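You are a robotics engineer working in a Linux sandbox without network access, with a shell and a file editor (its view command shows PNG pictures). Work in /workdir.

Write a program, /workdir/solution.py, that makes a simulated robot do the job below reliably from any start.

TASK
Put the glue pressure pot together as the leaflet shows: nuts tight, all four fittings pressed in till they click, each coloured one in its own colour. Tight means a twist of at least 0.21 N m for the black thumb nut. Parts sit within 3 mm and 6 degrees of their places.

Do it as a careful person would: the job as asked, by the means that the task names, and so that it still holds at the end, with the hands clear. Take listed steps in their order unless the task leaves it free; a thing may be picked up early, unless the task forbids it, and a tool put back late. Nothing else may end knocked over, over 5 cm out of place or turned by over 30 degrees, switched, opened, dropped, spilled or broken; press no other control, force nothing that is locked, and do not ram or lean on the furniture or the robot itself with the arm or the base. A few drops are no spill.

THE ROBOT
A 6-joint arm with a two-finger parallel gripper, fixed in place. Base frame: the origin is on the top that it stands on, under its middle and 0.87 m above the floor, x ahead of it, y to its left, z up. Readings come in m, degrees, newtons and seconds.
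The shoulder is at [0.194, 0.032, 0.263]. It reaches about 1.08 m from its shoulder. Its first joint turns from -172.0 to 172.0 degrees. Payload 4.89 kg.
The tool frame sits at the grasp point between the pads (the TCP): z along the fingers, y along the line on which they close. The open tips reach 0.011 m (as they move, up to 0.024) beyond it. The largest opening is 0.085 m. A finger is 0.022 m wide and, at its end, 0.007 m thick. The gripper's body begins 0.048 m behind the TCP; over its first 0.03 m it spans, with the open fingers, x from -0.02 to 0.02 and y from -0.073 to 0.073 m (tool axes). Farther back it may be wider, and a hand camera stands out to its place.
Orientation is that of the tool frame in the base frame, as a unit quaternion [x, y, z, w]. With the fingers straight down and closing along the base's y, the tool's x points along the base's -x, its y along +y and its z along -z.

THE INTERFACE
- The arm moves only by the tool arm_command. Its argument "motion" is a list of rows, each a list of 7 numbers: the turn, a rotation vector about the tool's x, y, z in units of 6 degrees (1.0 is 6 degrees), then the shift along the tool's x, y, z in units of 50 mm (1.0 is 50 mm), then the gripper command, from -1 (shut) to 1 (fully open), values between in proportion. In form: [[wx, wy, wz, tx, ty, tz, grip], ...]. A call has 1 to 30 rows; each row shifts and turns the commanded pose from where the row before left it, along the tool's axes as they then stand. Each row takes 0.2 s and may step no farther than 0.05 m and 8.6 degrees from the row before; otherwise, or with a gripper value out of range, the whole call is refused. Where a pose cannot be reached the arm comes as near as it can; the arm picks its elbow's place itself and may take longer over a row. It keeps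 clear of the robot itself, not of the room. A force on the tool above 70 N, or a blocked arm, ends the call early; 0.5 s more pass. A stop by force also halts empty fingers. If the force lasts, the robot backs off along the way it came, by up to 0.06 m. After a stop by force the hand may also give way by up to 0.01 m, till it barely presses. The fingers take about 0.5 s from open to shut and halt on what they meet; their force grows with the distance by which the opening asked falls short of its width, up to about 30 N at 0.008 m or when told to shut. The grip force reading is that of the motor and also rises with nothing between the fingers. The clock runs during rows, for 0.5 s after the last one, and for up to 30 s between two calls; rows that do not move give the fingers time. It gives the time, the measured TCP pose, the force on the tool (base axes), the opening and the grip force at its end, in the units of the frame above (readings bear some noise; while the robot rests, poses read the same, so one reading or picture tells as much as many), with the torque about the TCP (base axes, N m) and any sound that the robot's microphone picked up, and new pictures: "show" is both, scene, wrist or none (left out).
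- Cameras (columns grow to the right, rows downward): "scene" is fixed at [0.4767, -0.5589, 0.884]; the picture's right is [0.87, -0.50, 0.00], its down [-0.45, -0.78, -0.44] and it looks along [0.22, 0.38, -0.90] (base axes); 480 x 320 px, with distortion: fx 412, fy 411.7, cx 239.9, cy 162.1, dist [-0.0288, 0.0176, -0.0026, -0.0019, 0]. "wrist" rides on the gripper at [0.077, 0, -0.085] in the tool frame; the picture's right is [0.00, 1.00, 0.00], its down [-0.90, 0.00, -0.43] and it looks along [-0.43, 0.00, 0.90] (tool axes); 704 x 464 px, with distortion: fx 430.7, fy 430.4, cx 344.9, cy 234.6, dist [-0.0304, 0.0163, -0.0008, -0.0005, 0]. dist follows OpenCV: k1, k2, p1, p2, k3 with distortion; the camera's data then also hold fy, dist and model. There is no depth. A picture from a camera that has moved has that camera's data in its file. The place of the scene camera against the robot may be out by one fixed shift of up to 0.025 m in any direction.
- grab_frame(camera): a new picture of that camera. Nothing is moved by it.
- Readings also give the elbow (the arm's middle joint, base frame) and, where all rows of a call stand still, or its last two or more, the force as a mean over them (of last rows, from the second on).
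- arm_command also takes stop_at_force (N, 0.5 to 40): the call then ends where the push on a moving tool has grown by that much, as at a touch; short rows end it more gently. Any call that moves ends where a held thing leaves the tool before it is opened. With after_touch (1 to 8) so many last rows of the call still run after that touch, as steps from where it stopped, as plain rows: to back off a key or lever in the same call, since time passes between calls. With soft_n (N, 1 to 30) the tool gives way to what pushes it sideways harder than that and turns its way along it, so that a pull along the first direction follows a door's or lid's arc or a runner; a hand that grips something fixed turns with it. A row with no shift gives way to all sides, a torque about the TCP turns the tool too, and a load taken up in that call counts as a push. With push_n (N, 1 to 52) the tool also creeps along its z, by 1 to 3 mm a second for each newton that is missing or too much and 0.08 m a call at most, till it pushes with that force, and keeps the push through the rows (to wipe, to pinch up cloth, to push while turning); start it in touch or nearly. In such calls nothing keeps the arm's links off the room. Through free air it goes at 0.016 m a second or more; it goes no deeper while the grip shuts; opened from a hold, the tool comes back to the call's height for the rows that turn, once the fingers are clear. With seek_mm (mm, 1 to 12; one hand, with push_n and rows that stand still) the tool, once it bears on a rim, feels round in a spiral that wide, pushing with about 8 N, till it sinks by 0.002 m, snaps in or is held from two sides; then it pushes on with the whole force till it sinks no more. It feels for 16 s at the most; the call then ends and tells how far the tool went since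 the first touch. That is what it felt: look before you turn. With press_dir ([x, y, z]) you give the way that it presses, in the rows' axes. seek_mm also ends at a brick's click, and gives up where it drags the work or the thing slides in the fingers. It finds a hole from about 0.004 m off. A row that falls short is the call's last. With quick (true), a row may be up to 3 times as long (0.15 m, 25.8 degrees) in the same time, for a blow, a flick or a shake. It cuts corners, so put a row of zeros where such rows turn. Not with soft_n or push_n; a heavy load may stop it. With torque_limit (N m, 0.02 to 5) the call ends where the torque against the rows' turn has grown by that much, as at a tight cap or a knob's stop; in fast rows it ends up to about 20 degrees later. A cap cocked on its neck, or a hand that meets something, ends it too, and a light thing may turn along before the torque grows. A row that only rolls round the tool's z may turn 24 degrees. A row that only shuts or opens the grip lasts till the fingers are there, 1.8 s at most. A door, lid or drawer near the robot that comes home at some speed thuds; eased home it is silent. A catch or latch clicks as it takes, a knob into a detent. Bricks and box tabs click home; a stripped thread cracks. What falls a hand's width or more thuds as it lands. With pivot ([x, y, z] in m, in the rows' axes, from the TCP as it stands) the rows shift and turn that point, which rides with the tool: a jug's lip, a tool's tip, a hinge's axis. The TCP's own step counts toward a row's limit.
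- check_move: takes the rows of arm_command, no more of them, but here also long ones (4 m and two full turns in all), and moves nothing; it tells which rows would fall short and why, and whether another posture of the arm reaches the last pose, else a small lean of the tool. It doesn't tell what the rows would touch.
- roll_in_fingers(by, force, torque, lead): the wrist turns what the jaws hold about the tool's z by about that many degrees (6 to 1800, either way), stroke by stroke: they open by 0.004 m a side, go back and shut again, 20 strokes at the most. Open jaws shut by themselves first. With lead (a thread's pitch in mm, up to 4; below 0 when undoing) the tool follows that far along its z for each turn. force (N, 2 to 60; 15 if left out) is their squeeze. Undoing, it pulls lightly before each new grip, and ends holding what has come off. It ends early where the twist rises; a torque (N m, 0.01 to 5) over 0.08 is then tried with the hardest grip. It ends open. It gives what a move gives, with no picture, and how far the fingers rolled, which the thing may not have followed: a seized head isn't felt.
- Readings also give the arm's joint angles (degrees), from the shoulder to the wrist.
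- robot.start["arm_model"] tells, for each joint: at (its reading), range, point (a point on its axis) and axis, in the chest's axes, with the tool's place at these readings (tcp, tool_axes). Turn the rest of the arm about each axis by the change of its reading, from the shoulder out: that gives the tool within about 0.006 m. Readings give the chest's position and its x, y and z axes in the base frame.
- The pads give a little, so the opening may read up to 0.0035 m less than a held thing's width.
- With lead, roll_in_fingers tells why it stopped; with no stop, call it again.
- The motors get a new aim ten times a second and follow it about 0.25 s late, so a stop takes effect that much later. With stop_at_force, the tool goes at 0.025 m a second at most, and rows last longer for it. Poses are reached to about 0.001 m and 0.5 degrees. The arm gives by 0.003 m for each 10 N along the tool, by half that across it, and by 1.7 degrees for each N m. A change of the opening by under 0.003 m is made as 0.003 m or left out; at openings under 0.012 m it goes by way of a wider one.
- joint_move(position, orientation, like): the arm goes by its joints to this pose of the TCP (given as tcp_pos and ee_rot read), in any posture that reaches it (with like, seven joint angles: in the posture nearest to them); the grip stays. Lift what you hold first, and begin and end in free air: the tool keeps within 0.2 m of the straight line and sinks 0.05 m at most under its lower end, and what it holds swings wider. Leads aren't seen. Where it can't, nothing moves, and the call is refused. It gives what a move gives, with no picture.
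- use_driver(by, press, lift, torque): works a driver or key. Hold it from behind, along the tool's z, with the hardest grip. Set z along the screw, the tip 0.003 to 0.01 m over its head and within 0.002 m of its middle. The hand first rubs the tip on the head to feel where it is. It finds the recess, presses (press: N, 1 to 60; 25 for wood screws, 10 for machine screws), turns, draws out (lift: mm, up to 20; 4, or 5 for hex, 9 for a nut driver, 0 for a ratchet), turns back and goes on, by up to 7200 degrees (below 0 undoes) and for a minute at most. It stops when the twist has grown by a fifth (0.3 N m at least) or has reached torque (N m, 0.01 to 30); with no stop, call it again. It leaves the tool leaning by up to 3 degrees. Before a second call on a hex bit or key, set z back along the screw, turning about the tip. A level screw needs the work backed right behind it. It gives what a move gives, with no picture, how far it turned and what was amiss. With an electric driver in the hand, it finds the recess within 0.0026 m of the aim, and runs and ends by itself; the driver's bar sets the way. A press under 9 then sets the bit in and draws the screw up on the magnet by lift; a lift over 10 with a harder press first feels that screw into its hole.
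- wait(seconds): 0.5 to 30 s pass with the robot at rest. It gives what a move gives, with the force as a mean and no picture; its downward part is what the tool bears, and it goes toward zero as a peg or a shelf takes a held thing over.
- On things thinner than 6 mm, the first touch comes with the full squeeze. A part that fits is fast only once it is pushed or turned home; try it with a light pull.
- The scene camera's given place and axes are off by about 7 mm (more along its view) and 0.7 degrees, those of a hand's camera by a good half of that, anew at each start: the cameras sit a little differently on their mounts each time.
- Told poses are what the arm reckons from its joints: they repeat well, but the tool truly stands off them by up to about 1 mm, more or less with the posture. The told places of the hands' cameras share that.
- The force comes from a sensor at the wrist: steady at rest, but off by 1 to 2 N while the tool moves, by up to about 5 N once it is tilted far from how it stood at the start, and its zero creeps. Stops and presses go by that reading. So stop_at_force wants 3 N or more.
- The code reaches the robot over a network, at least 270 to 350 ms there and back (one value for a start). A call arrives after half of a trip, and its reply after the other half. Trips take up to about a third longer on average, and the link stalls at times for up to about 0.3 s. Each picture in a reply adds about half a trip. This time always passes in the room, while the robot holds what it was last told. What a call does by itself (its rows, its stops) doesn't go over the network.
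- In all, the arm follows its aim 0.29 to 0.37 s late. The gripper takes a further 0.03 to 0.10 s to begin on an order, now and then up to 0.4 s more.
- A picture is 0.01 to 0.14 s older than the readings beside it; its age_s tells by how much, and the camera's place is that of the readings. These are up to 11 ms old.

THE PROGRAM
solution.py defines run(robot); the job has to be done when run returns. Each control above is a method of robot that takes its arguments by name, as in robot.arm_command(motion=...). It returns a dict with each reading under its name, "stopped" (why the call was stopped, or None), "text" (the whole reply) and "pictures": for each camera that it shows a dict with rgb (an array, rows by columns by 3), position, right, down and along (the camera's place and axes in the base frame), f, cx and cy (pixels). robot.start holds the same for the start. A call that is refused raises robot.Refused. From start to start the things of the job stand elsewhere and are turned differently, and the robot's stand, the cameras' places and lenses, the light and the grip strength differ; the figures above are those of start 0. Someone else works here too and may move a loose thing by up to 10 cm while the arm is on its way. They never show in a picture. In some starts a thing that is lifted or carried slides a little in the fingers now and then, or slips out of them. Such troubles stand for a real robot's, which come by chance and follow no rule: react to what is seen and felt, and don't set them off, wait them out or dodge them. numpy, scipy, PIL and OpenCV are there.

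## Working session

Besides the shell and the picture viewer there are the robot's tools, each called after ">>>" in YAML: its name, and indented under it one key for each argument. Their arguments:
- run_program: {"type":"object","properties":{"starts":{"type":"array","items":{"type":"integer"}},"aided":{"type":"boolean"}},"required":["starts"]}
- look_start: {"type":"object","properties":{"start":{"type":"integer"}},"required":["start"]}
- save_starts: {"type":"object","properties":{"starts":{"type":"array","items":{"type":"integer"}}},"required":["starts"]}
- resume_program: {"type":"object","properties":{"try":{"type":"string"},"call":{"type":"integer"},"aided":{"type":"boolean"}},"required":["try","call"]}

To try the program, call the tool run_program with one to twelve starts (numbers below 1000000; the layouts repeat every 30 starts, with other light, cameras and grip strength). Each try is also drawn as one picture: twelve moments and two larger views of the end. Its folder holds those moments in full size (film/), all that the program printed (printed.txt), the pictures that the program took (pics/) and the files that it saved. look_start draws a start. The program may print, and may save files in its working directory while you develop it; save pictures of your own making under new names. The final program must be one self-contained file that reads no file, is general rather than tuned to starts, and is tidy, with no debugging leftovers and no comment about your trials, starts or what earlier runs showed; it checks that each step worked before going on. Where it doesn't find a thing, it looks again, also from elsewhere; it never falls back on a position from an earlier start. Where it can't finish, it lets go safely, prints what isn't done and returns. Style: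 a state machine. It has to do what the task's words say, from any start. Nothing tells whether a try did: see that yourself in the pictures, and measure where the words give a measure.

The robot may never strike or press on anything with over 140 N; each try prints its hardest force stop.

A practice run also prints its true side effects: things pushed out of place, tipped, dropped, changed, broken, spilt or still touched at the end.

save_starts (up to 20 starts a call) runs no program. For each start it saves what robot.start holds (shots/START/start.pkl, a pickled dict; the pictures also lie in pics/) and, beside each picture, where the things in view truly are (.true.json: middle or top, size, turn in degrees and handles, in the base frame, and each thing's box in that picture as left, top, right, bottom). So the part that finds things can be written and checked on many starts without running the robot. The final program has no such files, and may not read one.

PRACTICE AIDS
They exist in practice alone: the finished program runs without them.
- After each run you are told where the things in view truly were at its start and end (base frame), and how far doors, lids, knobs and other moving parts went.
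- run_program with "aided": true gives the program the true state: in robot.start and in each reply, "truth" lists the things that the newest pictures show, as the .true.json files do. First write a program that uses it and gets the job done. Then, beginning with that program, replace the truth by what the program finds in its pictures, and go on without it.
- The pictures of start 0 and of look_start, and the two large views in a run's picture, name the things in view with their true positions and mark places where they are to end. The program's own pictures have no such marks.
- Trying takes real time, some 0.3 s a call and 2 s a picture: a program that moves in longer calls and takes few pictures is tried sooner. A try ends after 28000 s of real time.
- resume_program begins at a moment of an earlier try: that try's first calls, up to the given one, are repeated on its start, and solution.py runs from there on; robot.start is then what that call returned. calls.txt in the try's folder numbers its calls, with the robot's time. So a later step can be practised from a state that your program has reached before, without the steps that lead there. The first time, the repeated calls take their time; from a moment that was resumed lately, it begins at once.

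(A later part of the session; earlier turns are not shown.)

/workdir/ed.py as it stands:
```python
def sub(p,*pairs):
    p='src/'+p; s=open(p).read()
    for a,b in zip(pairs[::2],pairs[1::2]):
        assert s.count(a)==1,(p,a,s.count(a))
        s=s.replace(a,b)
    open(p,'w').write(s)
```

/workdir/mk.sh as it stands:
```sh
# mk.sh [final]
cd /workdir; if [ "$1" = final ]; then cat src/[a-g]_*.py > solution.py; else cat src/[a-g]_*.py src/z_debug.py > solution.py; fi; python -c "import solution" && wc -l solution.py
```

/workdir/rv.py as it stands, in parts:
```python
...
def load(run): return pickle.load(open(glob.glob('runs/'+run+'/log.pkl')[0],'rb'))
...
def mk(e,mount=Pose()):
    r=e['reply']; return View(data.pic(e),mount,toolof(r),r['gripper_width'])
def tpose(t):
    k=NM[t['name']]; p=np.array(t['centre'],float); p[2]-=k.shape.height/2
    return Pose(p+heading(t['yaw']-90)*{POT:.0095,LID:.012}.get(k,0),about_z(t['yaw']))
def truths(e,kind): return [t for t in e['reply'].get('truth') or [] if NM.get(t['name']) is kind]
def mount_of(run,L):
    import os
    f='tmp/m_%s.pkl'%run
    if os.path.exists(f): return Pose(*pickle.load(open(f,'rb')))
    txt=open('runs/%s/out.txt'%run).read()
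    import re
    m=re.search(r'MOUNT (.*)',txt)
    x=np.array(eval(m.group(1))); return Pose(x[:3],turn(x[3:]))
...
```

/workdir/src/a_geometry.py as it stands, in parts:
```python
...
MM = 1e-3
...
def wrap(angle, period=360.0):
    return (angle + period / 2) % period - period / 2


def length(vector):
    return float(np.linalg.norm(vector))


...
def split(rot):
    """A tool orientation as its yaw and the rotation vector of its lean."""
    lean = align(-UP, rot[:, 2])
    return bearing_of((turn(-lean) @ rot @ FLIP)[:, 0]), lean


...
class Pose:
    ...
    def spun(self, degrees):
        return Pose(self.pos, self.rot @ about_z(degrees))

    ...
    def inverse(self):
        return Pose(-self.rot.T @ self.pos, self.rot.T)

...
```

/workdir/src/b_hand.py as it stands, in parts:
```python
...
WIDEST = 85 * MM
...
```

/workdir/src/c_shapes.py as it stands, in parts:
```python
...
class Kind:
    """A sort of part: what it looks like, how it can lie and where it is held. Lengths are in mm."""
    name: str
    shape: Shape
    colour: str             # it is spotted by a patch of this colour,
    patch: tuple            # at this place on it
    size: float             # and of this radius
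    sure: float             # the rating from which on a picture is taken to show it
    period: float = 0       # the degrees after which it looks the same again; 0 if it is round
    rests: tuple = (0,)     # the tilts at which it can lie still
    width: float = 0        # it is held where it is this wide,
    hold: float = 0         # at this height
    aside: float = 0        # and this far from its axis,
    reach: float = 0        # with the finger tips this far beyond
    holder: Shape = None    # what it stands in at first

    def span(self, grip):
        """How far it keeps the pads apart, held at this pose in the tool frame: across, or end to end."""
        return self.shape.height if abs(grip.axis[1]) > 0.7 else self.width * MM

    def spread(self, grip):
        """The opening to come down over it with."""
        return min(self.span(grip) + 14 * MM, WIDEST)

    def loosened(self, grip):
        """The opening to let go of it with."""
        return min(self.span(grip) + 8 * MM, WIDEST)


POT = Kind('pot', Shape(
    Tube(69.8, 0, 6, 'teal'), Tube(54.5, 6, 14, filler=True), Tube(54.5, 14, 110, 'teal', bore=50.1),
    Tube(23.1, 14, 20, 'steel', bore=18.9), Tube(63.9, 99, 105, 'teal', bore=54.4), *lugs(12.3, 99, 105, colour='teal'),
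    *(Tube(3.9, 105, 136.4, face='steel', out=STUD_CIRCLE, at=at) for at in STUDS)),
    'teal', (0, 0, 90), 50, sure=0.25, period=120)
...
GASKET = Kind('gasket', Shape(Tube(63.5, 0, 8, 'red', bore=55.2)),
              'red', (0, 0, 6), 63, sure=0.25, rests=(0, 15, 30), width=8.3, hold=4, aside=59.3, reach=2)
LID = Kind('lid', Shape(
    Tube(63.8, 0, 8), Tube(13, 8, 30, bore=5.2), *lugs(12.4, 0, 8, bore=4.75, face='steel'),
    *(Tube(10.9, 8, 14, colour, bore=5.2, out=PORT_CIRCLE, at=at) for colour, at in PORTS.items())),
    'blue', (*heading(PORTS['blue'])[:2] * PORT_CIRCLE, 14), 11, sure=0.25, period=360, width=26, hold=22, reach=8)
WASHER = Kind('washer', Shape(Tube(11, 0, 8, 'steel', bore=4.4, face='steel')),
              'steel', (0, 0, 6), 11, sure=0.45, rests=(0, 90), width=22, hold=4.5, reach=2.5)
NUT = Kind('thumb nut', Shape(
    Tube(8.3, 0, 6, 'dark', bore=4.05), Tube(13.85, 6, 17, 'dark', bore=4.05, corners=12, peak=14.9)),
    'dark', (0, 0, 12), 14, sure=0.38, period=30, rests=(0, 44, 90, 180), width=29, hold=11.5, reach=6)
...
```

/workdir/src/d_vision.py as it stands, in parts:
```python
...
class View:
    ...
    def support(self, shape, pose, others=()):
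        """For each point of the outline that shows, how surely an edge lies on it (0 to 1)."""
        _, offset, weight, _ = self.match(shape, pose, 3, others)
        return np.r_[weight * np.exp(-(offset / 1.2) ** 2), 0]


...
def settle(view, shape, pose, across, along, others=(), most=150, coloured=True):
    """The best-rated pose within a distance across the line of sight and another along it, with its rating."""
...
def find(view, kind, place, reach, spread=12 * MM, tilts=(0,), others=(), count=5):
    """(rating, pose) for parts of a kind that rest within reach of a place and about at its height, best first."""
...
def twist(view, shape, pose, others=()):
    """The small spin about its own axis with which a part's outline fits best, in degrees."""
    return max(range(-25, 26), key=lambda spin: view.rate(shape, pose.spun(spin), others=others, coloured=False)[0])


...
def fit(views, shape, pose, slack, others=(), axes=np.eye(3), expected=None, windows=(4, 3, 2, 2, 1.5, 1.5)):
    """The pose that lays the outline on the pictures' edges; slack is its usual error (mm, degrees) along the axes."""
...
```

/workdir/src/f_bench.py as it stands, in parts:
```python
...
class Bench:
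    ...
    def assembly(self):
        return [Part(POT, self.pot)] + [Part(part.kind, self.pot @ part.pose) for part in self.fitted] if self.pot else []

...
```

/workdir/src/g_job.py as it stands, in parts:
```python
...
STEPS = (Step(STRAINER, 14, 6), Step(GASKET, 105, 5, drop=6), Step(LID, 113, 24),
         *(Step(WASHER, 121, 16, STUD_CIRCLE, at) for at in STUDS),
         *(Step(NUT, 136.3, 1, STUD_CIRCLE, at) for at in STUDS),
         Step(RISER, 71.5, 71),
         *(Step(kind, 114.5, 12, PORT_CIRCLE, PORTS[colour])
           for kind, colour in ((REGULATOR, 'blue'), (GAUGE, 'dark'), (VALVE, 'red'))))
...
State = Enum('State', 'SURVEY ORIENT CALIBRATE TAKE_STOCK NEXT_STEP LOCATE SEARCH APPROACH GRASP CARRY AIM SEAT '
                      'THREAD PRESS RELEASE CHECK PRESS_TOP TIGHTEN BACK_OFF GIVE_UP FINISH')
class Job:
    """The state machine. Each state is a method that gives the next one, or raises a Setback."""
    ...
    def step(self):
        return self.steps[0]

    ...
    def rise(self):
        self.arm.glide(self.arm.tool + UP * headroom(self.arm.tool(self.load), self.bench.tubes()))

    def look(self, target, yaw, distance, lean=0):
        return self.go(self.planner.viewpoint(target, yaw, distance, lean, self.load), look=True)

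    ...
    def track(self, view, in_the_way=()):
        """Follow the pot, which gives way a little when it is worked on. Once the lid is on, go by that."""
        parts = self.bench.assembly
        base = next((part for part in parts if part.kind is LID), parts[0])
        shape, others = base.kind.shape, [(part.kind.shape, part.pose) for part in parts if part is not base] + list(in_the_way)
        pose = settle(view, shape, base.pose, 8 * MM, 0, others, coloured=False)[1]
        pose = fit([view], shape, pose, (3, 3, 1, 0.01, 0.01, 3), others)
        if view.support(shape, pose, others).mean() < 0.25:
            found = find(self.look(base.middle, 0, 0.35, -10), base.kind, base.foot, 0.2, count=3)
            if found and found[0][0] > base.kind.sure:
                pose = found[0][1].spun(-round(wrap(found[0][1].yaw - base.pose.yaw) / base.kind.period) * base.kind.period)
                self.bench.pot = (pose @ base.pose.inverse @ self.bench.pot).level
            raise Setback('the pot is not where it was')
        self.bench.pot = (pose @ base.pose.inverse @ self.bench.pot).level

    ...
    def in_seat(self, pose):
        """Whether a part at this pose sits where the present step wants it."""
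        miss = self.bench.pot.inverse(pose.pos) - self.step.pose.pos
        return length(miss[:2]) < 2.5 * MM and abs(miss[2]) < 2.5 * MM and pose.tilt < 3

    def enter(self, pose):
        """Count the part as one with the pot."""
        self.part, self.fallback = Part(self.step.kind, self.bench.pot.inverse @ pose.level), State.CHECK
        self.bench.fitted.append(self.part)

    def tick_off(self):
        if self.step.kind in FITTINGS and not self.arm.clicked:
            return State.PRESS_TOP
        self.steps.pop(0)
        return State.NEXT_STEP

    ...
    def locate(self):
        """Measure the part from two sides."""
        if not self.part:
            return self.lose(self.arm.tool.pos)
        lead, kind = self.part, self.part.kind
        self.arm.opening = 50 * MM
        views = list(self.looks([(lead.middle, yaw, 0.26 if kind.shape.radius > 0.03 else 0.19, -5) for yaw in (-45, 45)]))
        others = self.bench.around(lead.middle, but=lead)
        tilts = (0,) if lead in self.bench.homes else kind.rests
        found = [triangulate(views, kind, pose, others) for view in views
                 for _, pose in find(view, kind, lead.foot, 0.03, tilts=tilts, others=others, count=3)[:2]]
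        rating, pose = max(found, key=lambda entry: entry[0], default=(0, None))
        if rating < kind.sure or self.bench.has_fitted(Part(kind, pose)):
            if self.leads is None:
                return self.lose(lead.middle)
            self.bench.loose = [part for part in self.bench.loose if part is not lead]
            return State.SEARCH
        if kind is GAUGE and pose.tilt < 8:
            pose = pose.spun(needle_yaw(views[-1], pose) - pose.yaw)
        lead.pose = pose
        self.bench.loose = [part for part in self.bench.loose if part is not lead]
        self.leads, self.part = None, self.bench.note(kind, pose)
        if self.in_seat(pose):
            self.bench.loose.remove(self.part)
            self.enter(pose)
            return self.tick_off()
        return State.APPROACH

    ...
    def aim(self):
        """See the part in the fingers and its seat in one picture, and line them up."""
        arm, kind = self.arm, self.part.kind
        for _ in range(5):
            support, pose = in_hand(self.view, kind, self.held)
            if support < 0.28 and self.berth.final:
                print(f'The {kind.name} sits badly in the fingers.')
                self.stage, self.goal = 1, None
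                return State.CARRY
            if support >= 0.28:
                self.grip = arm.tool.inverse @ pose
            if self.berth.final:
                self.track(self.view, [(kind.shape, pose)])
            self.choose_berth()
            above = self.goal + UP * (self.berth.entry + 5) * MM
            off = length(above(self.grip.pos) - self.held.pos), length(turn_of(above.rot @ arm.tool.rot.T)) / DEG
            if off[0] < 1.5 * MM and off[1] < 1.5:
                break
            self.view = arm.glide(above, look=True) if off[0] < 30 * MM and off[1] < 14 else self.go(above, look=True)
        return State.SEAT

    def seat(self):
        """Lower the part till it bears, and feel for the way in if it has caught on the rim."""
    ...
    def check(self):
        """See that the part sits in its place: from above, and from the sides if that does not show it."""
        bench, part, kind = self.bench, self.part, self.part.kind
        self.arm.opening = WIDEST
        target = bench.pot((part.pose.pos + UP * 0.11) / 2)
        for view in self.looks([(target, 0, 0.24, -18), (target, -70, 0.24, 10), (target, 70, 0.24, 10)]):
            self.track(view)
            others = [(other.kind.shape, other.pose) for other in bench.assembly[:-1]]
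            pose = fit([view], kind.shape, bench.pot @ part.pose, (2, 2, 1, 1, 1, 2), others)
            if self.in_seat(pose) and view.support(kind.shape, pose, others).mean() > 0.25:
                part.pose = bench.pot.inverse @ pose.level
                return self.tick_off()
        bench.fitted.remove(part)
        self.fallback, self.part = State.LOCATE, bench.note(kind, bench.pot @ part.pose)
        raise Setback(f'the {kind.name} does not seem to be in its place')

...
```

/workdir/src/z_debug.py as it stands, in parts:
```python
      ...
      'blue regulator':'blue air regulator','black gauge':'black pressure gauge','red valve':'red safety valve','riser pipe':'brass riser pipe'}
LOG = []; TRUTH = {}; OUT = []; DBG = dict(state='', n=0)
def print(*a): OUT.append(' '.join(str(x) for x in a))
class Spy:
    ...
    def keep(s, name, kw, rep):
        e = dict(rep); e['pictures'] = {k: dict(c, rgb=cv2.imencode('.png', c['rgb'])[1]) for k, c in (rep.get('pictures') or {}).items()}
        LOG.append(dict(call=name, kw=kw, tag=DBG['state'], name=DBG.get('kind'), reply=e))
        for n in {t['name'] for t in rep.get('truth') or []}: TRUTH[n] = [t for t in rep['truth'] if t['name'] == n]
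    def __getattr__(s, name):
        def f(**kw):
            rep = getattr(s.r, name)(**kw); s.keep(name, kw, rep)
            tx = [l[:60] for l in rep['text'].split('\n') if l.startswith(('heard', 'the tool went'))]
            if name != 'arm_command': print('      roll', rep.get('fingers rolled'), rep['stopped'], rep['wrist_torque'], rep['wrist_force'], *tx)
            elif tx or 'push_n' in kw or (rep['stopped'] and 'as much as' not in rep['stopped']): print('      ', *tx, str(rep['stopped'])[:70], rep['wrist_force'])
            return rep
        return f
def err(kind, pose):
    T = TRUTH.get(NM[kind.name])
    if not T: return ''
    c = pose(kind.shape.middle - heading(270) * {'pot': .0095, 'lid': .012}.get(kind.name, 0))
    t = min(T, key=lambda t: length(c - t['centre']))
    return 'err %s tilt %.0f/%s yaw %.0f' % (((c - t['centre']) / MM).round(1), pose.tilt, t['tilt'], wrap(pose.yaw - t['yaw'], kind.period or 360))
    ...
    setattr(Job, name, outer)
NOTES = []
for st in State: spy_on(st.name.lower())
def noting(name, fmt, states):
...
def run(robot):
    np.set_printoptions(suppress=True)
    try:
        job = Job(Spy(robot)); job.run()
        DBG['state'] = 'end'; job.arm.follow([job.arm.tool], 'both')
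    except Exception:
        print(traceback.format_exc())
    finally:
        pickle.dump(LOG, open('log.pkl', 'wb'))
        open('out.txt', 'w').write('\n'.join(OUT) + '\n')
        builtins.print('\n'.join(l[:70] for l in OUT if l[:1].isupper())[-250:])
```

```bash
cd /workdir && cat > t_potlid.py <<'E'
from rv import *
import os
rng=np.random.default_rng(0)
for run in sorted(os.path.basename(p) for p in glob.glob('runs/01[89]_start*')):
    if not os.path.exists('runs/%s/log.pkl'%run): continue
    try: L=load(run); M=mount_of(run,L)
    except Exception as ex: continue
    for i,e in enumerate(L):
        if e['tag']=='check' and e['name']=='lid' and e['reply']['pictures']:
            v=mk(e,M); tp=truths(e,POT); tl=truths(e,LID)
            if not tp or not tl: continue
            P,Ld=tpose(tp[0]),tpose(tl[0])
            out=[]
            for k in range(3):
                p=P.spun(rng.uniform(-2,2))+np.r_[rng.uniform(-3,3,2),-1]*MM
                lid=p@STEPS[2].pose; others=[(LID.shape,lid),(GASKET.shape,p@STEPS[1].pose)]
                q=settle(v,POT.shape,p,8*MM,0,others,coloured=False)[1]
                others=[(LID.shape,q@STEPS[2].pose),(GASKET.shape,q@STEPS[1].pose)]
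                q=fit([v],POT.shape,q,(3,3,1,.01,.01,3),others)
                s=v.support(POT.shape,q,others)
                out.append('%.2f/%d %s %.1f'%(s.mean(),len(s),((q.pos-P.pos)/MM).round(1),wrap(q.yaw-P.yaw)))
            print(run,i,' | '.join(out))
E
export OMP_NUM_THREADS=1 OPENBLAS_NUM_THREADS=1; python t_potlid.py
```

```text
018_start0 55 0.37/57 [-6.2  3.  -1.8] 0.8 | 0.51/56 [ 0.1  0.5 -1.2] -1.5 | 0.42/57 [ 0.4 -0.4 -1. ] 0.2
018_start15 55 0.38/56 [-2.8 -2.8 -1.5] 2.0 | 0.38/56 [-2.6  5.1 -1.2] 1.4 | 0.46/57 [ 1.2 -1.6 -1. ] -1.2
018_start17 63 0.64/57 [ 0.5  0.3 -1. ] -0.4 | 0.44/57 [ 1.3 -0.8 -0.9] -1.3 | 0.78/57 [ 0.  -0.  -0.9] 0.1
018_start2 53 0.38/57 [-4.1  4.5 -1.8] 2.1 | 0.58/58 [ 1.1 -1.1 -0.9] 0.8 | 0.58/58 [ 1.1 -1.1 -0.9] 0.8
018_start3 57 0.75/59 [-0.1  0.6 -1.2] -0.1 | 0.60/59 [ 0.3  1.1 -1.1] -0.6 | 0.72/56 [-0.   0.6 -0.9] -0.1
018_start5 53 0.37/57 [-4.4  2.5 -1.3] 1.5 | 0.46/56 [ 0.3 -0.  -1.1] -1.4 | 0.71/57 [ 0.5  0.4 -1.2] -0.7
018_start7 55 0.63/59 [ 2.  -0.4 -0.6] -0.7 | 0.35/57 [-2.8  4.2 -1.5] 1.3 | 0.64/59 [ 2.  -0.6 -0.7] -0.5
019_start0 53 0.44/57 [-0.3 -0.  -0.9] 0.0 | 0.61/58 [-0.2  0.2 -1.5] -1.1 | 0.59/59 [-0.1  0.6 -0.9] -1.4
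019_start13 59 0.50/57 [-0.2  0.9 -1.4] -0.1 | 0.51/56 [-0.2 -0.  -1. ] -0.0 | 0.36/58 [-0.9 -1.3 -1. ] 1.8
019_start14 52 0.67/57 [-0.2  0.6 -1.1] 0.1 | 0.52/58 [ 0.5  0.3 -1.1] -0.6 | 0.44/58 [ 1.5  0.6 -0.5] 1.4
019_start16 67 0.39/58 [-2.9 -1.9 -1.8] 2.0 | 0.36/57 [-2.2 -2.4 -1.6] 1.7 | 0.61/56 [ 0.6  1.2 -1.2] -0.9
019_start17 55 0.55/57 [ 0.8 -1.  -1. ] 0.8 | 0.50/57 [ 0.8 -1.3 -1.2] 0.8 | 0.75/59 [ 0.2 -0.4 -0.9] 0.1
019_start18 53 0.43/56 [-2.2  2.8 -1.6] -2.1 | 0.44/56 [-2.2  2.9 -1.8] -2.1 | 0.64/57 [ 0.  -0.5 -0.8] 0.8
019_start6 62 0.31/57 [ 0.  -1.5 -1.3] -1.6 | 0.52/57 [-0.8 -0.1 -0.9] -0.4 | 0.59/57 [-0.4 -0.7 -0.9] 0.3
019_start9 54 0.55/57 [ 0.9 -0.7 -0.9] 1.3 | 0.41/57 [ 1.6 -1.6 -0.8] -0.8 | 0.59/57 [ 0.5 -0.5 -1. ] 1.0
```

```bash
cd /workdir && python - <<'E'
from ed import sub
sub('g_job.py',
'''        miss = self.bench.pot.inverse(pose.pos) - self.step.pose.pos
        return length(miss[:2]) < 2.5 * MM and abs(miss[2]) < 2.5 * MM and pose.tilt < 3
''',
'''        miss = (self.bench.pot @ self.step.pose).inverse @ pose
        centred = length(miss.pos[:2]) < 8 * MM and abs(miss.yaw) < 6 if self.step.kind is LID else length(miss.pos[:2]) < 2.5 * MM
        return centred and abs(miss.pos[2]) < 2.5 * MM and miss.tilt < 3
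''',
'''    def tick_off(self):
        if self.step.kind''',
'''    def tick_off(self, pose):
        """Take the part as seen in its seat. The lid, once it is over the studs, tells where the pot has given way to."""
        if self.step.kind is LID:
            self.bench.pot = (pose @ self.step.pose.inverse).level
        self.part.pose = self.bench.pot.inverse @ pose.level
        if self.step.kind''',
'''            self.enter(pose)
            return self.tick_off()
''','''            self.enter(pose)
            return self.tick_off(pose)
''',
'''            self.track(view)
            others = [(other.kind.shape, other.pose) for other in bench.assembly[:-1]]
            pose = fit([view], kind.shape, bench.pot @ part.pose, (2, 2, 1, 1, 1, 2), others)
            if self.in_seat(pose) and view.support(kind.shape, pose, others).mean() > 0.25:
                part.pose = bench.pot.inverse @ pose.level
                return self.tick_off()
''',
'''            if kind is not LID:
                self.track(view)
            pose, others = bench.pot @ part.pose, [(other.kind.shape, other.pose) for other in bench.assembly[:-1]]
            if kind is LID:
                pose = settle(view, kind.shape, pose, 8 * MM, 0, others, coloured=False)[1]
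                pose = pose.spun(twist(view, kind.shape, pose, others))
            pose = fit([view], kind.shape, pose, (2, 2, 1, 1, 1, 2), others)
            if self.in_seat(pose) and view.support(kind.shape, pose, others).mean() > kind.plain:
                return self.tick_off(pose)
''',
'''            if support < 0.28 and self.berth.final:''','''            if support < kind.plain and self.berth.final:''',
'''            if support >= 0.28:''','''            if support >= kind.plain:''',
'''        if view.support(shape, pose, others).mean() < 0.25:
            found = find(self.look(base''','''        if view.support(shape, pose, others).mean() < 0.3:
            found = find(self.look(base''')
sub('c_shapes.py',
'''    period: float = 0       #''','''    plain: float = 0.26     # the share of its outline that has to show where it is expected
    period: float = 0       #''',
'sure=0.25, period=360, width=26','sure=0.25, plain=0.52, period=360,\n    width=26')
E
grep -n "Kind('lid'" -A6 src/c_shapes.py; sed -n 1,60p slips.py; python slips.py 018 019 | tail -30
```

```text
182:LID = Kind('lid', Shape(
183-    Tube(63.8, 0, 8), Tube(13, 8, 30, bore=5.2), *lugs(12.4, 0, 8, bore=4.75, face='steel'),
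184-    *(Tube(10.9, 8, 14, colour, bore=5.2, out=PORT_CIRCLE, at=at) for colour, at in PORTS.items())),
185-    'blue', (*heading(PORTS['blue'])[:2] * PORT_CIRCLE, 14), 11, sure=0.25, plain=0.52, period=360,
186-    width=26, hold=22, reach=8)
187-WASHER = Kind('washer', Shape(Tube(11, 0, 8, 'steel', bore=4.4, face='steel')),
188-              'steel', (0, 0, 6), 11, sure=0.45, rests=(0, 90), width=22, hold=4.5, reach=2.5)
from rv import *
import os
for d in sorted(sum((glob.glob('runs/%s*/log.pkl'%a) for a in sys.argv[1:]),[])):
    L=pickle.load(open(d,'rb')); tg=None
    for i,e in enumerate(L):
        r=e['reply']
        if i and 'kw' in e and e['kw'].get('motion') and e['kw']['motion'][-1][6]==-1:
            pw=L[i-1]['reply']['gripper_width']
            if L[i-1].get('kw',{}).get('motion',[[0]*7])[-1][6]!=-1: tg=(r['t'],r['tcp_pos'],i)
            elif pw>0.005 and (r['gripper_width']<pw/2 or 'left the tool' in (r['stopped'] or '')):
                print(d.split('/')[1],i,e['tag'],e.get('name'),'w %.0f'%(pw/MM),'call spans %.1f..%.1f s after grip'%(L[i-1]['reply']['t']-tg[0],r['t']-tg[0]),'rise %.0f away %.0f'%((r['tcp_pos'][2]-tg[1][2])/MM,length(np.subtract(r['tcp_pos'],tg[1])[:2])/MM),'rows',len(e['kw']['motion']),str(r['stopped'])[:18])
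018_start15 116 carry thumb nut w 30 call spans 2.1..4.3 s after grip rise 70 away 95 rows 17 stopped in row 7: 
018_start15 126 carry thumb nut w 29 call spans 2.2..4.6 s after grip rise 123 away 118 rows 16 stopped in row 9: 
018_start17 48 carry lid w 25 call spans 2.0..4.5 s after grip rise 62 away 133 rows 21 stopped in row 8: 
018_start17 267 carry black gauge w 40 call spans 2.1..5.0 s after grip rise 145 away 131 rows 18 stopped in row 10:
019_start13 66 carry washer w 22 call spans 2.3..4.3 s after grip rise 57 away 35 rows 18 stopped in row 5: 
019_start16 50 carry lid w 26 call spans 2.3..5.1 s after grip rise 60 away 106 rows 20 stopped in row 7: 
```

```bash
cd /workdir && python - <<'E'
from ed import sub
sub('z_debug.py',
'''        def f(**kw):
            rep = getattr(s.r, name)(**kw); s.keep(name, kw, rep)
''',
'''        def f(**kw):
            job = DBG['job']
            if DROP and name == 'arm_command' and DBG['state'] == 'carry' and job.step not in DBG['dropped']:
                DBG['dropped'].append(job.step)
                if DBG['rng'].random() < DROP.get(job.step.kind.name.split()[-1], 0):
                    rows = [list(r) for r in kw['motion'][:min(len(kw['motion']), int(DBG['rng'].integers(6, 11)))]]
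                    for r in rows[-2:]: r[6] = min(1.0, 2 * (job.arm.holding + 8 * MM) / WIDEST - 1)
                    s.keep(name, dict(motion=rows), s.r.arm_command(motion=rows, show='none'))
                    kw = dict(motion=[[0] * 6 + [-1]] * 3, show='both')
                    print('Forced drop of the', job.step.kind.name)
            rep = getattr(s.r, name)(**kw); s.keep(name, kw, rep)
''',
"LOG = []; TRUTH = {}; OUT = []; DBG = dict(state='', n=0)",
"""DROP = dict(strainer=.6, gasket=.6, lid=.4, washer=.5, nut=.5, pipe=.7, regulator=.7, gauge=.7, valve=.7)
LOG = []; TRUTH = {}; OUT = []; DBG = dict(state='', n=0, dropped=[])""",
'''        job = Job(Spy(robot)); job.run()
''','''        DBG['rng'] = np.random.default_rng(int(abs(robot.start['tcp_pos'][0]) * 1e4 + robot.start['pictures']['scene']['rgb'].sum()) + SALT)
        DBG['job'] = job = Job(Spy(robot)); job.run()
''',
'''NOTES = []
''','''NOTES = []; SALT = 0
_give_up = Job.give_up
def give_up(s):
    nxt = _give_up(s)
    if DROP and s.steps and s.step.kind is not LID and s.bench.homes and s.fallback is not State.TIGHTEN:
        print('Skipped the', s.step.kind.name); s.rise(); kind = s.steps.pop(0).kind
        if kind is WASHER: s.tightened = True; s.steps = [k for k in s.steps if k.kind is not NUT]
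        return State.NEXT_STEP
    return nxt
Job.give_up = give_up
''')
E
sh mk.sh
```

```text
1675 solution.py
```

>>> run_program:
  starts: [1,2,3,4,8,13]
  aided: true

```text
start 1: the program ran to its end; ended at 1690 s after 335 calls; force stops 0; side effects: pp nut1 on the floor; picture: runs/020_start1/film.png
truly, at the start (base frame, m): pressure pot middle [0.73, -0.197, -0.061], turned -30.0 degrees; glue strainer middle [0.854, -0.348, -0.084], turned -45.0 degrees; lid gasket middle [0.981, -0.412, -0.118], turned -45.0 degrees; pressure pot lid middle [0.55, 0.028, -0.107], turned -43.0 degrees; thick washer middle [0.595, -0.119, -0.118], turned -43.0 degrees; thick washer middle [0.637, -0.074, -0.118], turned -43.0 degrees; thick washer middle [0.679, -0.028, -0.118], turned -43.0 degrees; black thumb nut middle [0.413, -0.038, -0.113], turned -43.0 degrees; black thumb nut middle [0.463, -0.085, -0.113], turned -43.0 degrees; black thumb nut middle [0.512, -0.131, -0.113], turned -43.0 degrees; blue air regulator middle [0.798, -0.412, -0.089], turned -45.0 degrees; black pressure gauge middle [0.858, -0.472, -0.097], turned -45.0 degrees; red safety valve middle [0.918, -0.532, -0.095], turned -45.0 degrees; brass riser pipe middle [0.914, -0.288, -0.068], turned -45.0 degrees; lid board middle [0.543, -0.03, -0.126], turned -43.0 degrees
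truly, at the end (base frame, m): pressure pot middle [0.73, -0.197, -0.061], turned -30.0 degrees; glue strainer middle [0.726, -0.205, -0.078], turned -45.0 degrees; pressure pot lid middle [0.731, -0.194, -0.002], turned -30.0 degrees; thick washer middle [0.65, -0.205, -0.005], turned -75.0 degrees; black thumb nut middle [0.764, -0.271, 0.007], turned 0.0 degrees; black thumb nut middle [0.763, -0.139, 0.007], turned 8.0 degrees; blue air regulator middle [0.705, -0.17, 0.014], turned -29.0 degrees; black pressure gauge middle [0.705, -0.239, 0.006], turned -19.0 degrees; red safety valve middle [0.765, -0.204, 0.008], turned -27.0 degrees; brass riser pipe middle [0.807, -0.238, -0.08], turned -40.0 degrees; pressure pot leaflet middle [0.959, 0.006, 0.003], turned -46.0 degrees; fittings board middle [0.918, -0.411, -0.111], turned -45.0 degrees; lid board middle [0.543, -0.03, -0.126], turned -43.0 degrees
of the black gauge
CARRY: the part slipped out of the fingers
APPROACH: the black gauge is not where it was
SEAT: the black gauge does not go in
Forced drop of the red valve
CARRY: the part slipped out of the fingers
The pressure pot is put together.

start 2: the program ran to its end; ended at 947 s after 223 calls; force stops 0; side effects: none; picture: runs/020_start2/film.png
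truly, at the start (base frame, m): pressure pot middle [0.77, -0.239, -0.061], turned -48.0 degrees; glue strainer middle [0.854, -0.348, -0.084], turned -45.0 degrees; lid gasket middle [0.982, -0.411, -0.118], turned -45.0 degrees; pressure pot lid middle [0.539, 0.026, -0.107], turned -42.0 degrees; thick washer middle [0.586, -0.121, -0.118], turned -42.0 degrees; thick washer middle [0.628, -0.075, -0.118], turned -42.0 degrees; thick washer middle [0.67, -0.029, -0.118], turned -42.0 degrees; black thumb nut middle [0.403, -0.043, -0.113], turned -42.0 degrees; black thumb nut middle [0.454, -0.089, -0.113], turned -42.0 degrees; black thumb nut middle [0.504, -0.134, -0.113], turned -42.0 degrees; blue air regulator middle [0.798, -0.411, -0.089], turned -45.0 degrees; black pressure gauge middle [0.858, -0.471, -0.097], turned -45.0 degrees; red safety valve middle [0.918, -0.532, -0.095], turned -45.0 degrees; brass riser pipe middle [0.914, -0.288, -0.068], turned -45.0 degrees; lid board middle [0.534, -0.033, -0.126], turned -42.0 degrees
truly, at the end (base frame, m): pressure pot middle [0.77, -0.239, -0.061], turned -48.0 degrees; lid gasket middle [0.763, -0.245, -0.021], turned -1.0 degrees; pressure pot lid middle [0.772, -0.236, -0.002], turned -48.0 degrees; thick washer middle [0.819, -0.193, -0.005], turned -45.0 degrees; thick washer middle [0.69, -0.221, -0.005], turned -45.0 degrees; thick washer middle [0.779, -0.319, -0.005], turned -28.0 degrees; black thumb nut middle [0.403, -0.043, -0.113], turned -42.0 degrees; black thumb nut middle [0.454, -0.089, -0.113], turned -42.0 degrees; black thumb nut middle [0.696, -0.194, -0.121], turned 59.0 degrees; blue air regulator middle [0.798, -0.411, -0.089], turned -45.0 degrees; black pressure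 gauge middle [0.858, -0.471, -0.097], turned -45.0 degrees; red safety valve middle [0.918, -0.532, -0.095], turned -45.0 degrees; brass riser pipe middle [0.914, -0.288, -0.068], turned -45.0 degrees; lid board middle [0.534, -0.033, -0.126], turned -42.0 degrees; pressure pot leaflet middle [0.943, 0.01, 0.003], turned -48.0 degrees; fittings board middle [0.918, -0.411, -0.111], turned -45.0 degrees
the thumb nut
APPROACH: there is no way to take the thumb nut
APPROACH: there is no way to take the thumb nut
APPROACH: there is no way to take the thumb nut
Skipped the thumb nut
Traceback (most recent call last):
  File "solution.py", line 1668, in

start 3: the program ran to its end; ended at 1615 s after 328 calls; force stops 0; side effects: none; picture: runs/020_start3/film.png
truly, at the start (base frame, m): pressure pot middle [0.701, -0.216, -0.061], turned -37.0 degrees; glue strainer middle [0.854, -0.348, -0.084], turned -45.0 degrees; lid gasket middle [0.982, -0.411, -0.118], turned -45.0 degrees; pressure pot lid middle [0.544, 0.029, -0.107], turned -45.0 degrees; thick washer middle [0.584, -0.12, -0.118], turned -45.0 degrees; thick washer middle [0.628, -0.076, -0.118], turned -45.0 degrees; thick washer middle [0.672, -0.032, -0.118], turned -45.0 degrees; black thumb nut middle [0.405, -0.033, -0.113], turned -45.0 degrees; black thumb nut middle [0.453, -0.081, -0.113], turned -45.0 degrees; black thumb nut middle [0.501, -0.129, -0.113], turned -45.0 degrees; blue air regulator middle [0.798, -0.411, -0.089], turned -45.0 degrees; black pressure gauge middle [0.858, -0.471, -0.097], turned -45.0 degrees; red safety valve middle [0.918, -0.532, -0.095], turned -45.0 degrees; brass riser pipe middle [0.914, -0.288, -0.068], turned -45.0 degrees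; lid board middle [0.536, -0.03, -0.126], turned -45.0 degrees
truly, at the end (base frame, m): pressure pot middle [0.699, -0.217, -0.061], turned -37.0 degrees; lid gasket middle [0.694, -0.225, -0.021], turned 11.0 degrees; pressure pot lid middle [0.701, -0.214, -0.002], turned -36.0 degrees; black thumb nut middle [0.724, -0.294, 0.007], turned -23.0 degrees; black thumb nut middle [0.618, -0.215, 0.007], turned -9.0 degrees; black thumb nut middle [0.739, -0.163, 0.007], turned -5.0 degrees; blue air regulator middle [0.678, -0.188, 0.014], turned -36.0 degrees; black pressure gauge middle [0.755, -0.356, -0.108], turned 127.0 degrees; red safety valve middle [0.734, -0.229, 0.008], turned -34.0 degrees; brass riser pipe middle [0.694, -0.224, -0.005], turned -37.0 degrees; pressure pot leaflet middle [0.937, 0.009, 0.003], turned -42.0 degrees; fittings board middle [0.918, -0.411, -0.111], turned -45.0 degrees; lid board middle [0.536, -0.03, -0.126], turned -45.0 degrees
black gauge to
CARRY: there is no place to bring the black gauge to
CARRY: there is no place to bring the black gauge to
Skipped the black gauge
Forced drop of the red valve
CARRY: the part slipped out of the fingers
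The pressure pot is put together.

start 4: the program ran to its end; ended at 1031 s after 260 calls; force stops 0; side effects: none; picture: runs/020_start4/film.png
truly, at the start (base frame, m): pressure pot middle [0.712, -0.202, -0.061], turned -34.0 degrees; glue strainer middle [0.854, -0.349, -0.084], turned -40.0 degrees; lid gasket middle [0.986, -0.402, -0.118], turned -40.0 degrees; pressure pot lid middle [0.544, 0.029, -0.107], turned -45.0 degrees; thick washer middle [0.584, -0.12, -0.118], turned -45.0 degrees; thick washer middle [0.628, -0.076, -0.118], turned -45.0 degrees; thick washer middle [0.672, -0.032, -0.118], turned -45.0 degrees; black thumb nut middle [0.405, -0.033, -0.113], turned -45.0 degrees; black thumb nut middle [0.453, -0.081, -0.113], turned -45.0 degrees; black thumb nut middle [0.501, -0.129, -0.113], turned -45.0 degrees; blue air regulator middle [0.803, -0.418, -0.089], turned -40.0 degrees; black pressure gauge middle [0.868, -0.472, -0.097], turned -40.0 degrees; red safety valve middle [0.933, -0.527, -0.095], turned -40.0 degrees; brass riser pipe middle [0.909, -0.284, -0.068], turned -40.0 degrees
truly, at the end (base frame, m): pressure pot middle [0.712, -0.202, -0.061], turned -34.0 degrees; lid gasket middle [0.707, -0.21, -0.021], turned 13.0 degrees; pressure pot lid middle [0.714, -0.199, -0.002], turned -34.0 degrees; thick washer middle [0.749, -0.146, -0.005], turned -49.0 degrees; thick washer middle [0.629, -0.12, -0.121], turned -18.0 degrees; thick washer middle [0.74, -0.278, -0.005], turned -49.0 degrees; black thumb nut middle [0.405, -0.033, -0.113], turned -45.0 degrees; black thumb nut middle [0.453, -0.081, -0.113], turned -45.0 degrees; black thumb nut middle [0.501, -0.129, -0.113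], turned -45.0 degrees; blue air regulator middle [0.801, -0.28, -0.117], turned 65.0 degrees; black pressure gauge middle [0.685, -0.243, 0.006], turned -33.0 degrees; red safety valve middle [0.747, -0.212, 0.008], turned -33.0 degrees; brass riser pipe middle [0.707, -0.209, -0.005], turned -34.0 degrees; pressure pot leaflet middle [0.89, 0.035, 0.003], turned -54.0 degrees; fittings board middle [0.923, -0.407, -0.111], turned -40.0 degrees; lid board middle [0.536, -0.03, -0.126], turned -45.0 degrees
 there is no way to take the blue regulator
Skipped the blue regulator
Forced drop of the black gauge
CARRY: the part slipped out of the fingers
Forced drop of the red valve
CARRY: the part slipped out of the fingers
The pressure pot is put together.

start 8: the program ran to its end; ended at 4223 s after 286 calls; force stops 0; side effects: none; picture: runs/020_start8/film.png
truly, at the start (base frame, m): pressure pot middle [0.697, -0.24, -0.061], turned -28.0 degrees; glue strainer middle [0.859, -0.336, -0.084], turned -42.0 degrees; lid gasket middle [0.99, -0.393, -0.118], turned -42.0 degrees; pressure pot lid middle [0.543, 0.034, -0.107], turned -45.0 degrees; thick washer middle [0.581, -0.115, -0.118], turned -45.0 degrees; thick washer middle [0.625, -0.072, -0.118], turned -45.0 degrees; thick washer middle [0.67, -0.028, -0.118], turned -45.0 degrees; black thumb nut middle [0.403, -0.027, -0.113], turned -45.0 degrees; black thumb nut middle [0.451, -0.076, -0.113], turned -45.0 degrees; black thumb nut middle [0.499, -0.124, -0.113], turned -45.0 degrees; blue air regulator middle [0.806, -0.403, -0.089], turned -42.0 degrees; black pressure gauge middle [0.87, -0.46, -0.097], turned -42.0 degrees; red safety valve middle [0.933, -0.516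, -0.095], turned -42.0 degrees; brass riser pipe middle [0.916, -0.273, -0.068], turned -42.0 degrees
truly, at the end (base frame, m): pressure pot middle [0.699, -0.239, -0.061], turned -26.0 degrees; glue strainer middle [0.696, -0.247, -0.078], turned -40.0 degrees; lid gasket middle [0.696, -0.248, -0.021], turned 22.0 degrees; pressure pot lid middle [0.7, -0.235, -0.002], turned -27.0 degrees; thick washer middle [0.62, -0.251, -0.005], turned -34.0 degrees; thick washer middle [0.738, -0.31, -0.005], turned -38.0 degrees; black thumb nut middle [0.737, -0.311, 0.014], turned 123.0 degrees; black thumb nut middle [0.619, -0.252, 0.014], turned 150.0 degrees; black thumb nut middle [0.729, -0.18, 0.008], turned 141.0 degrees; blue air regulator middle [0.806, -0.403, -0.089], turned -42.0 degrees; black pressure gauge middle [0.87, -0.46, -0.097], turned -42.0 degrees; red safety valve middle [0.933, -0.516, -0.095], turned -42.0 degrees; brass riser pipe middle [0.916, -0.273, -0.068], turned -42.0 degrees; pressure pot leaflet middle [0.95, 0.015, 0.003], turned -38.0 degrees; lid board middle [0.534, -0.025, -0.126], turned -45.0 degrees; fittings board middle [0.926, -0.396, -0.111], turned -42.0 degrees
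g tight
TIGHTEN: a nut turns without getting tight
TIGHTEN: a nut turns without getting tight
TIGHTEN: a nut turns without getting tight
TIGHTEN: a nut turns without getting tight
Not done: fit the riser pipe, fit the blue regulator, fit the black ga

start 13: the program ran to its end; ended at 1871 s after 478 calls; force stops 0; side effects: none; picture: runs/020_start13/film.png
truly, at the start (base frame, m): pressure pot middle [0.721, -0.252, -0.061], turned -48.0 degrees; glue strainer middle [0.854, -0.348, -0.084], turned -45.0 degrees; lid gasket middle [0.982, -0.411, -0.118], turned -45.0 degrees; pressure pot lid middle [0.545, 0.027, -0.107], turned -42.0 degrees; thick washer middle [0.593, -0.119, -0.118], turned -42.0 degrees; thick washer middle [0.634, -0.073, -0.118], turned -42.0 degrees; thick washer middle [0.675, -0.026, -0.118], turned -42.0 degrees; black thumb nut middle [0.409, -0.042, -0.113], turned -42.0 degrees; black thumb nut middle [0.46, -0.087, -0.113], turned -42.0 degrees; black thumb nut middle [0.511, -0.133, -0.113], turned -42.0 degrees; blue air regulator middle [0.798, -0.411, -0.089], turned -45.0 degrees; black pressure gauge middle [0.858, -0.471, -0.097], turned -45.0 degrees; red safety valve middle [0.918, -0.532, -0.095], turned -45.0 degrees; brass riser pipe middle [0.914, -0.288, -0.068], turned -45.0 degrees
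truly, at the end (base frame, m): pressure pot middle [0.721, -0.252, -0.061], turned -48.0 degrees; glue strainer middle [0.714, -0.258, -0.078], turned -48.0 degrees; pressure pot lid middle [0.722, -0.25, -0.002], turned -48.0 degrees; thick washer middle [0.77, -0.208, -0.005], turned -44.0 degrees; thick washer middle [0.626, -0.151, -0.126], turned -65.0 degrees; thick washer middle [0.679, -0.034, -0.118], turned -42.0 degrees; blue air regulator middle [0.793, -0.33, -0.117], turned -30.0 degrees; black pressure gauge middle [0.683, -0.285, 0.006], turned -51.0 degrees; red safety valve middle [0.751, -0.271, 0.008], turned -48.0 degrees; fittings board middle [0.918, -0.411, -0.111], turned -45.0 degrees; pressure pot leaflet middle [0.937, 0.029, 0.003], turned -58.0 degrees; lid board middle [0.545, -0.039, -0.126], turned -43.0 degrees
e regulator
APPROACH: there is no way to take the blue regulator
APPROACH: there is no way to take the blue regulator
Skipped the blue regulator
Forced drop of the red valve
CARRY: the part slipped out of the fingers
The pressure pot is put together.
```

```bash
cd /workdir && for s in 1 2 3 4 8 13; do echo "== $s"; grep -h '^[A-Z]' runs/020_start$s/out.txt | cut -c1-64 | sed 's/CARRY: the part slipped out of the fingers/slip/' | uniq -c | sed 's/^ *1 //; s/^ *//' | tr '\n' '|'; echo; done
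```

```text
== 1
Forced drop of the gasket|slip|Forced drop of the lid|slip|Forced drop of the thumb nut|slip|The thumb nut is nowhere to be seen.|Skipped the thumb nut|Forced drop of the riser pipe|slip|The riser pipe is nowhere to be seen.|Skipped the riser pipe|Forced drop of the black gauge|slip|APPROACH: the black gauge is not where it was|SEAT: the black gauge does not go in|Forced drop of the red valve|slip|The pressure pot is put together.|
== 2
Forced drop of the lid|2 slip|Forced drop of the thumb nut|slip|10 APPROACH: there is no way to take the thumb nut|Skipped the thumb nut|11 APPROACH: there is no way to take the thumb nut|Skipped the thumb nut|11 APPROACH: there is no way to take the thumb nut|Skipped the thumb nut|Traceback (most recent call last):|ValueError: max() iterable argument is empty|
== 3
Forced drop of the lid|slip|Forced drop of the washer|slip|Forced drop of the washer|slip|Forced drop of the washer|slip|APPROACH: the thumb nut is not where it was|Forced drop of the blue regulator|slip|Forced drop of the black gauge|slip|10 CARRY: there is no place to bring the black gauge to|Skipped the black gauge|Forced drop of the red valve|slip|The pressure pot is put together.|
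== 4
Forced drop of the strainer|slip|APPROACH: the gasket is not where it was|Forced drop of the gasket|slip|Forced drop of the washer|slip|The washer is nowhere to be seen.|Skipped the washer|Forced drop of the blue regulator|slip|10 APPROACH: there is no way to take the blue regulator|Skipped the blue regulator|Forced drop of the black gauge|slip|Forced drop of the red valve|slip|The pressure pot is put together.|
== 8
Forced drop of the lid|slip|Forced drop of the washer|slip|Forced drop of the thumb nut|slip|Forced drop of the thumb nut|slip|11 TIGHTEN: a nut turns without getting tight|Not done: fit the riser pipe, fit the blue regulator, fit the bl|
== 13
APPROACH: the gasket is not where it was|Forced drop of the gasket|slip|Forced drop of the washer|slip|10 GRASP: the fingers did not close on the washer|Skipped the washer|11 GRASP: the fingers did not close on the washer|Skipped the washer|Forced drop of the riser pipe|slip|10 APPROACH: there is no way to take the riser pipe|Skipped the riser pipe|Forced drop of the blue regulator|slip|10 APPROACH: there is no way to take the blue regulator|Skipped the blue regulator|Forced drop of the red valve|slip|The pressure pot is put together.|
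```

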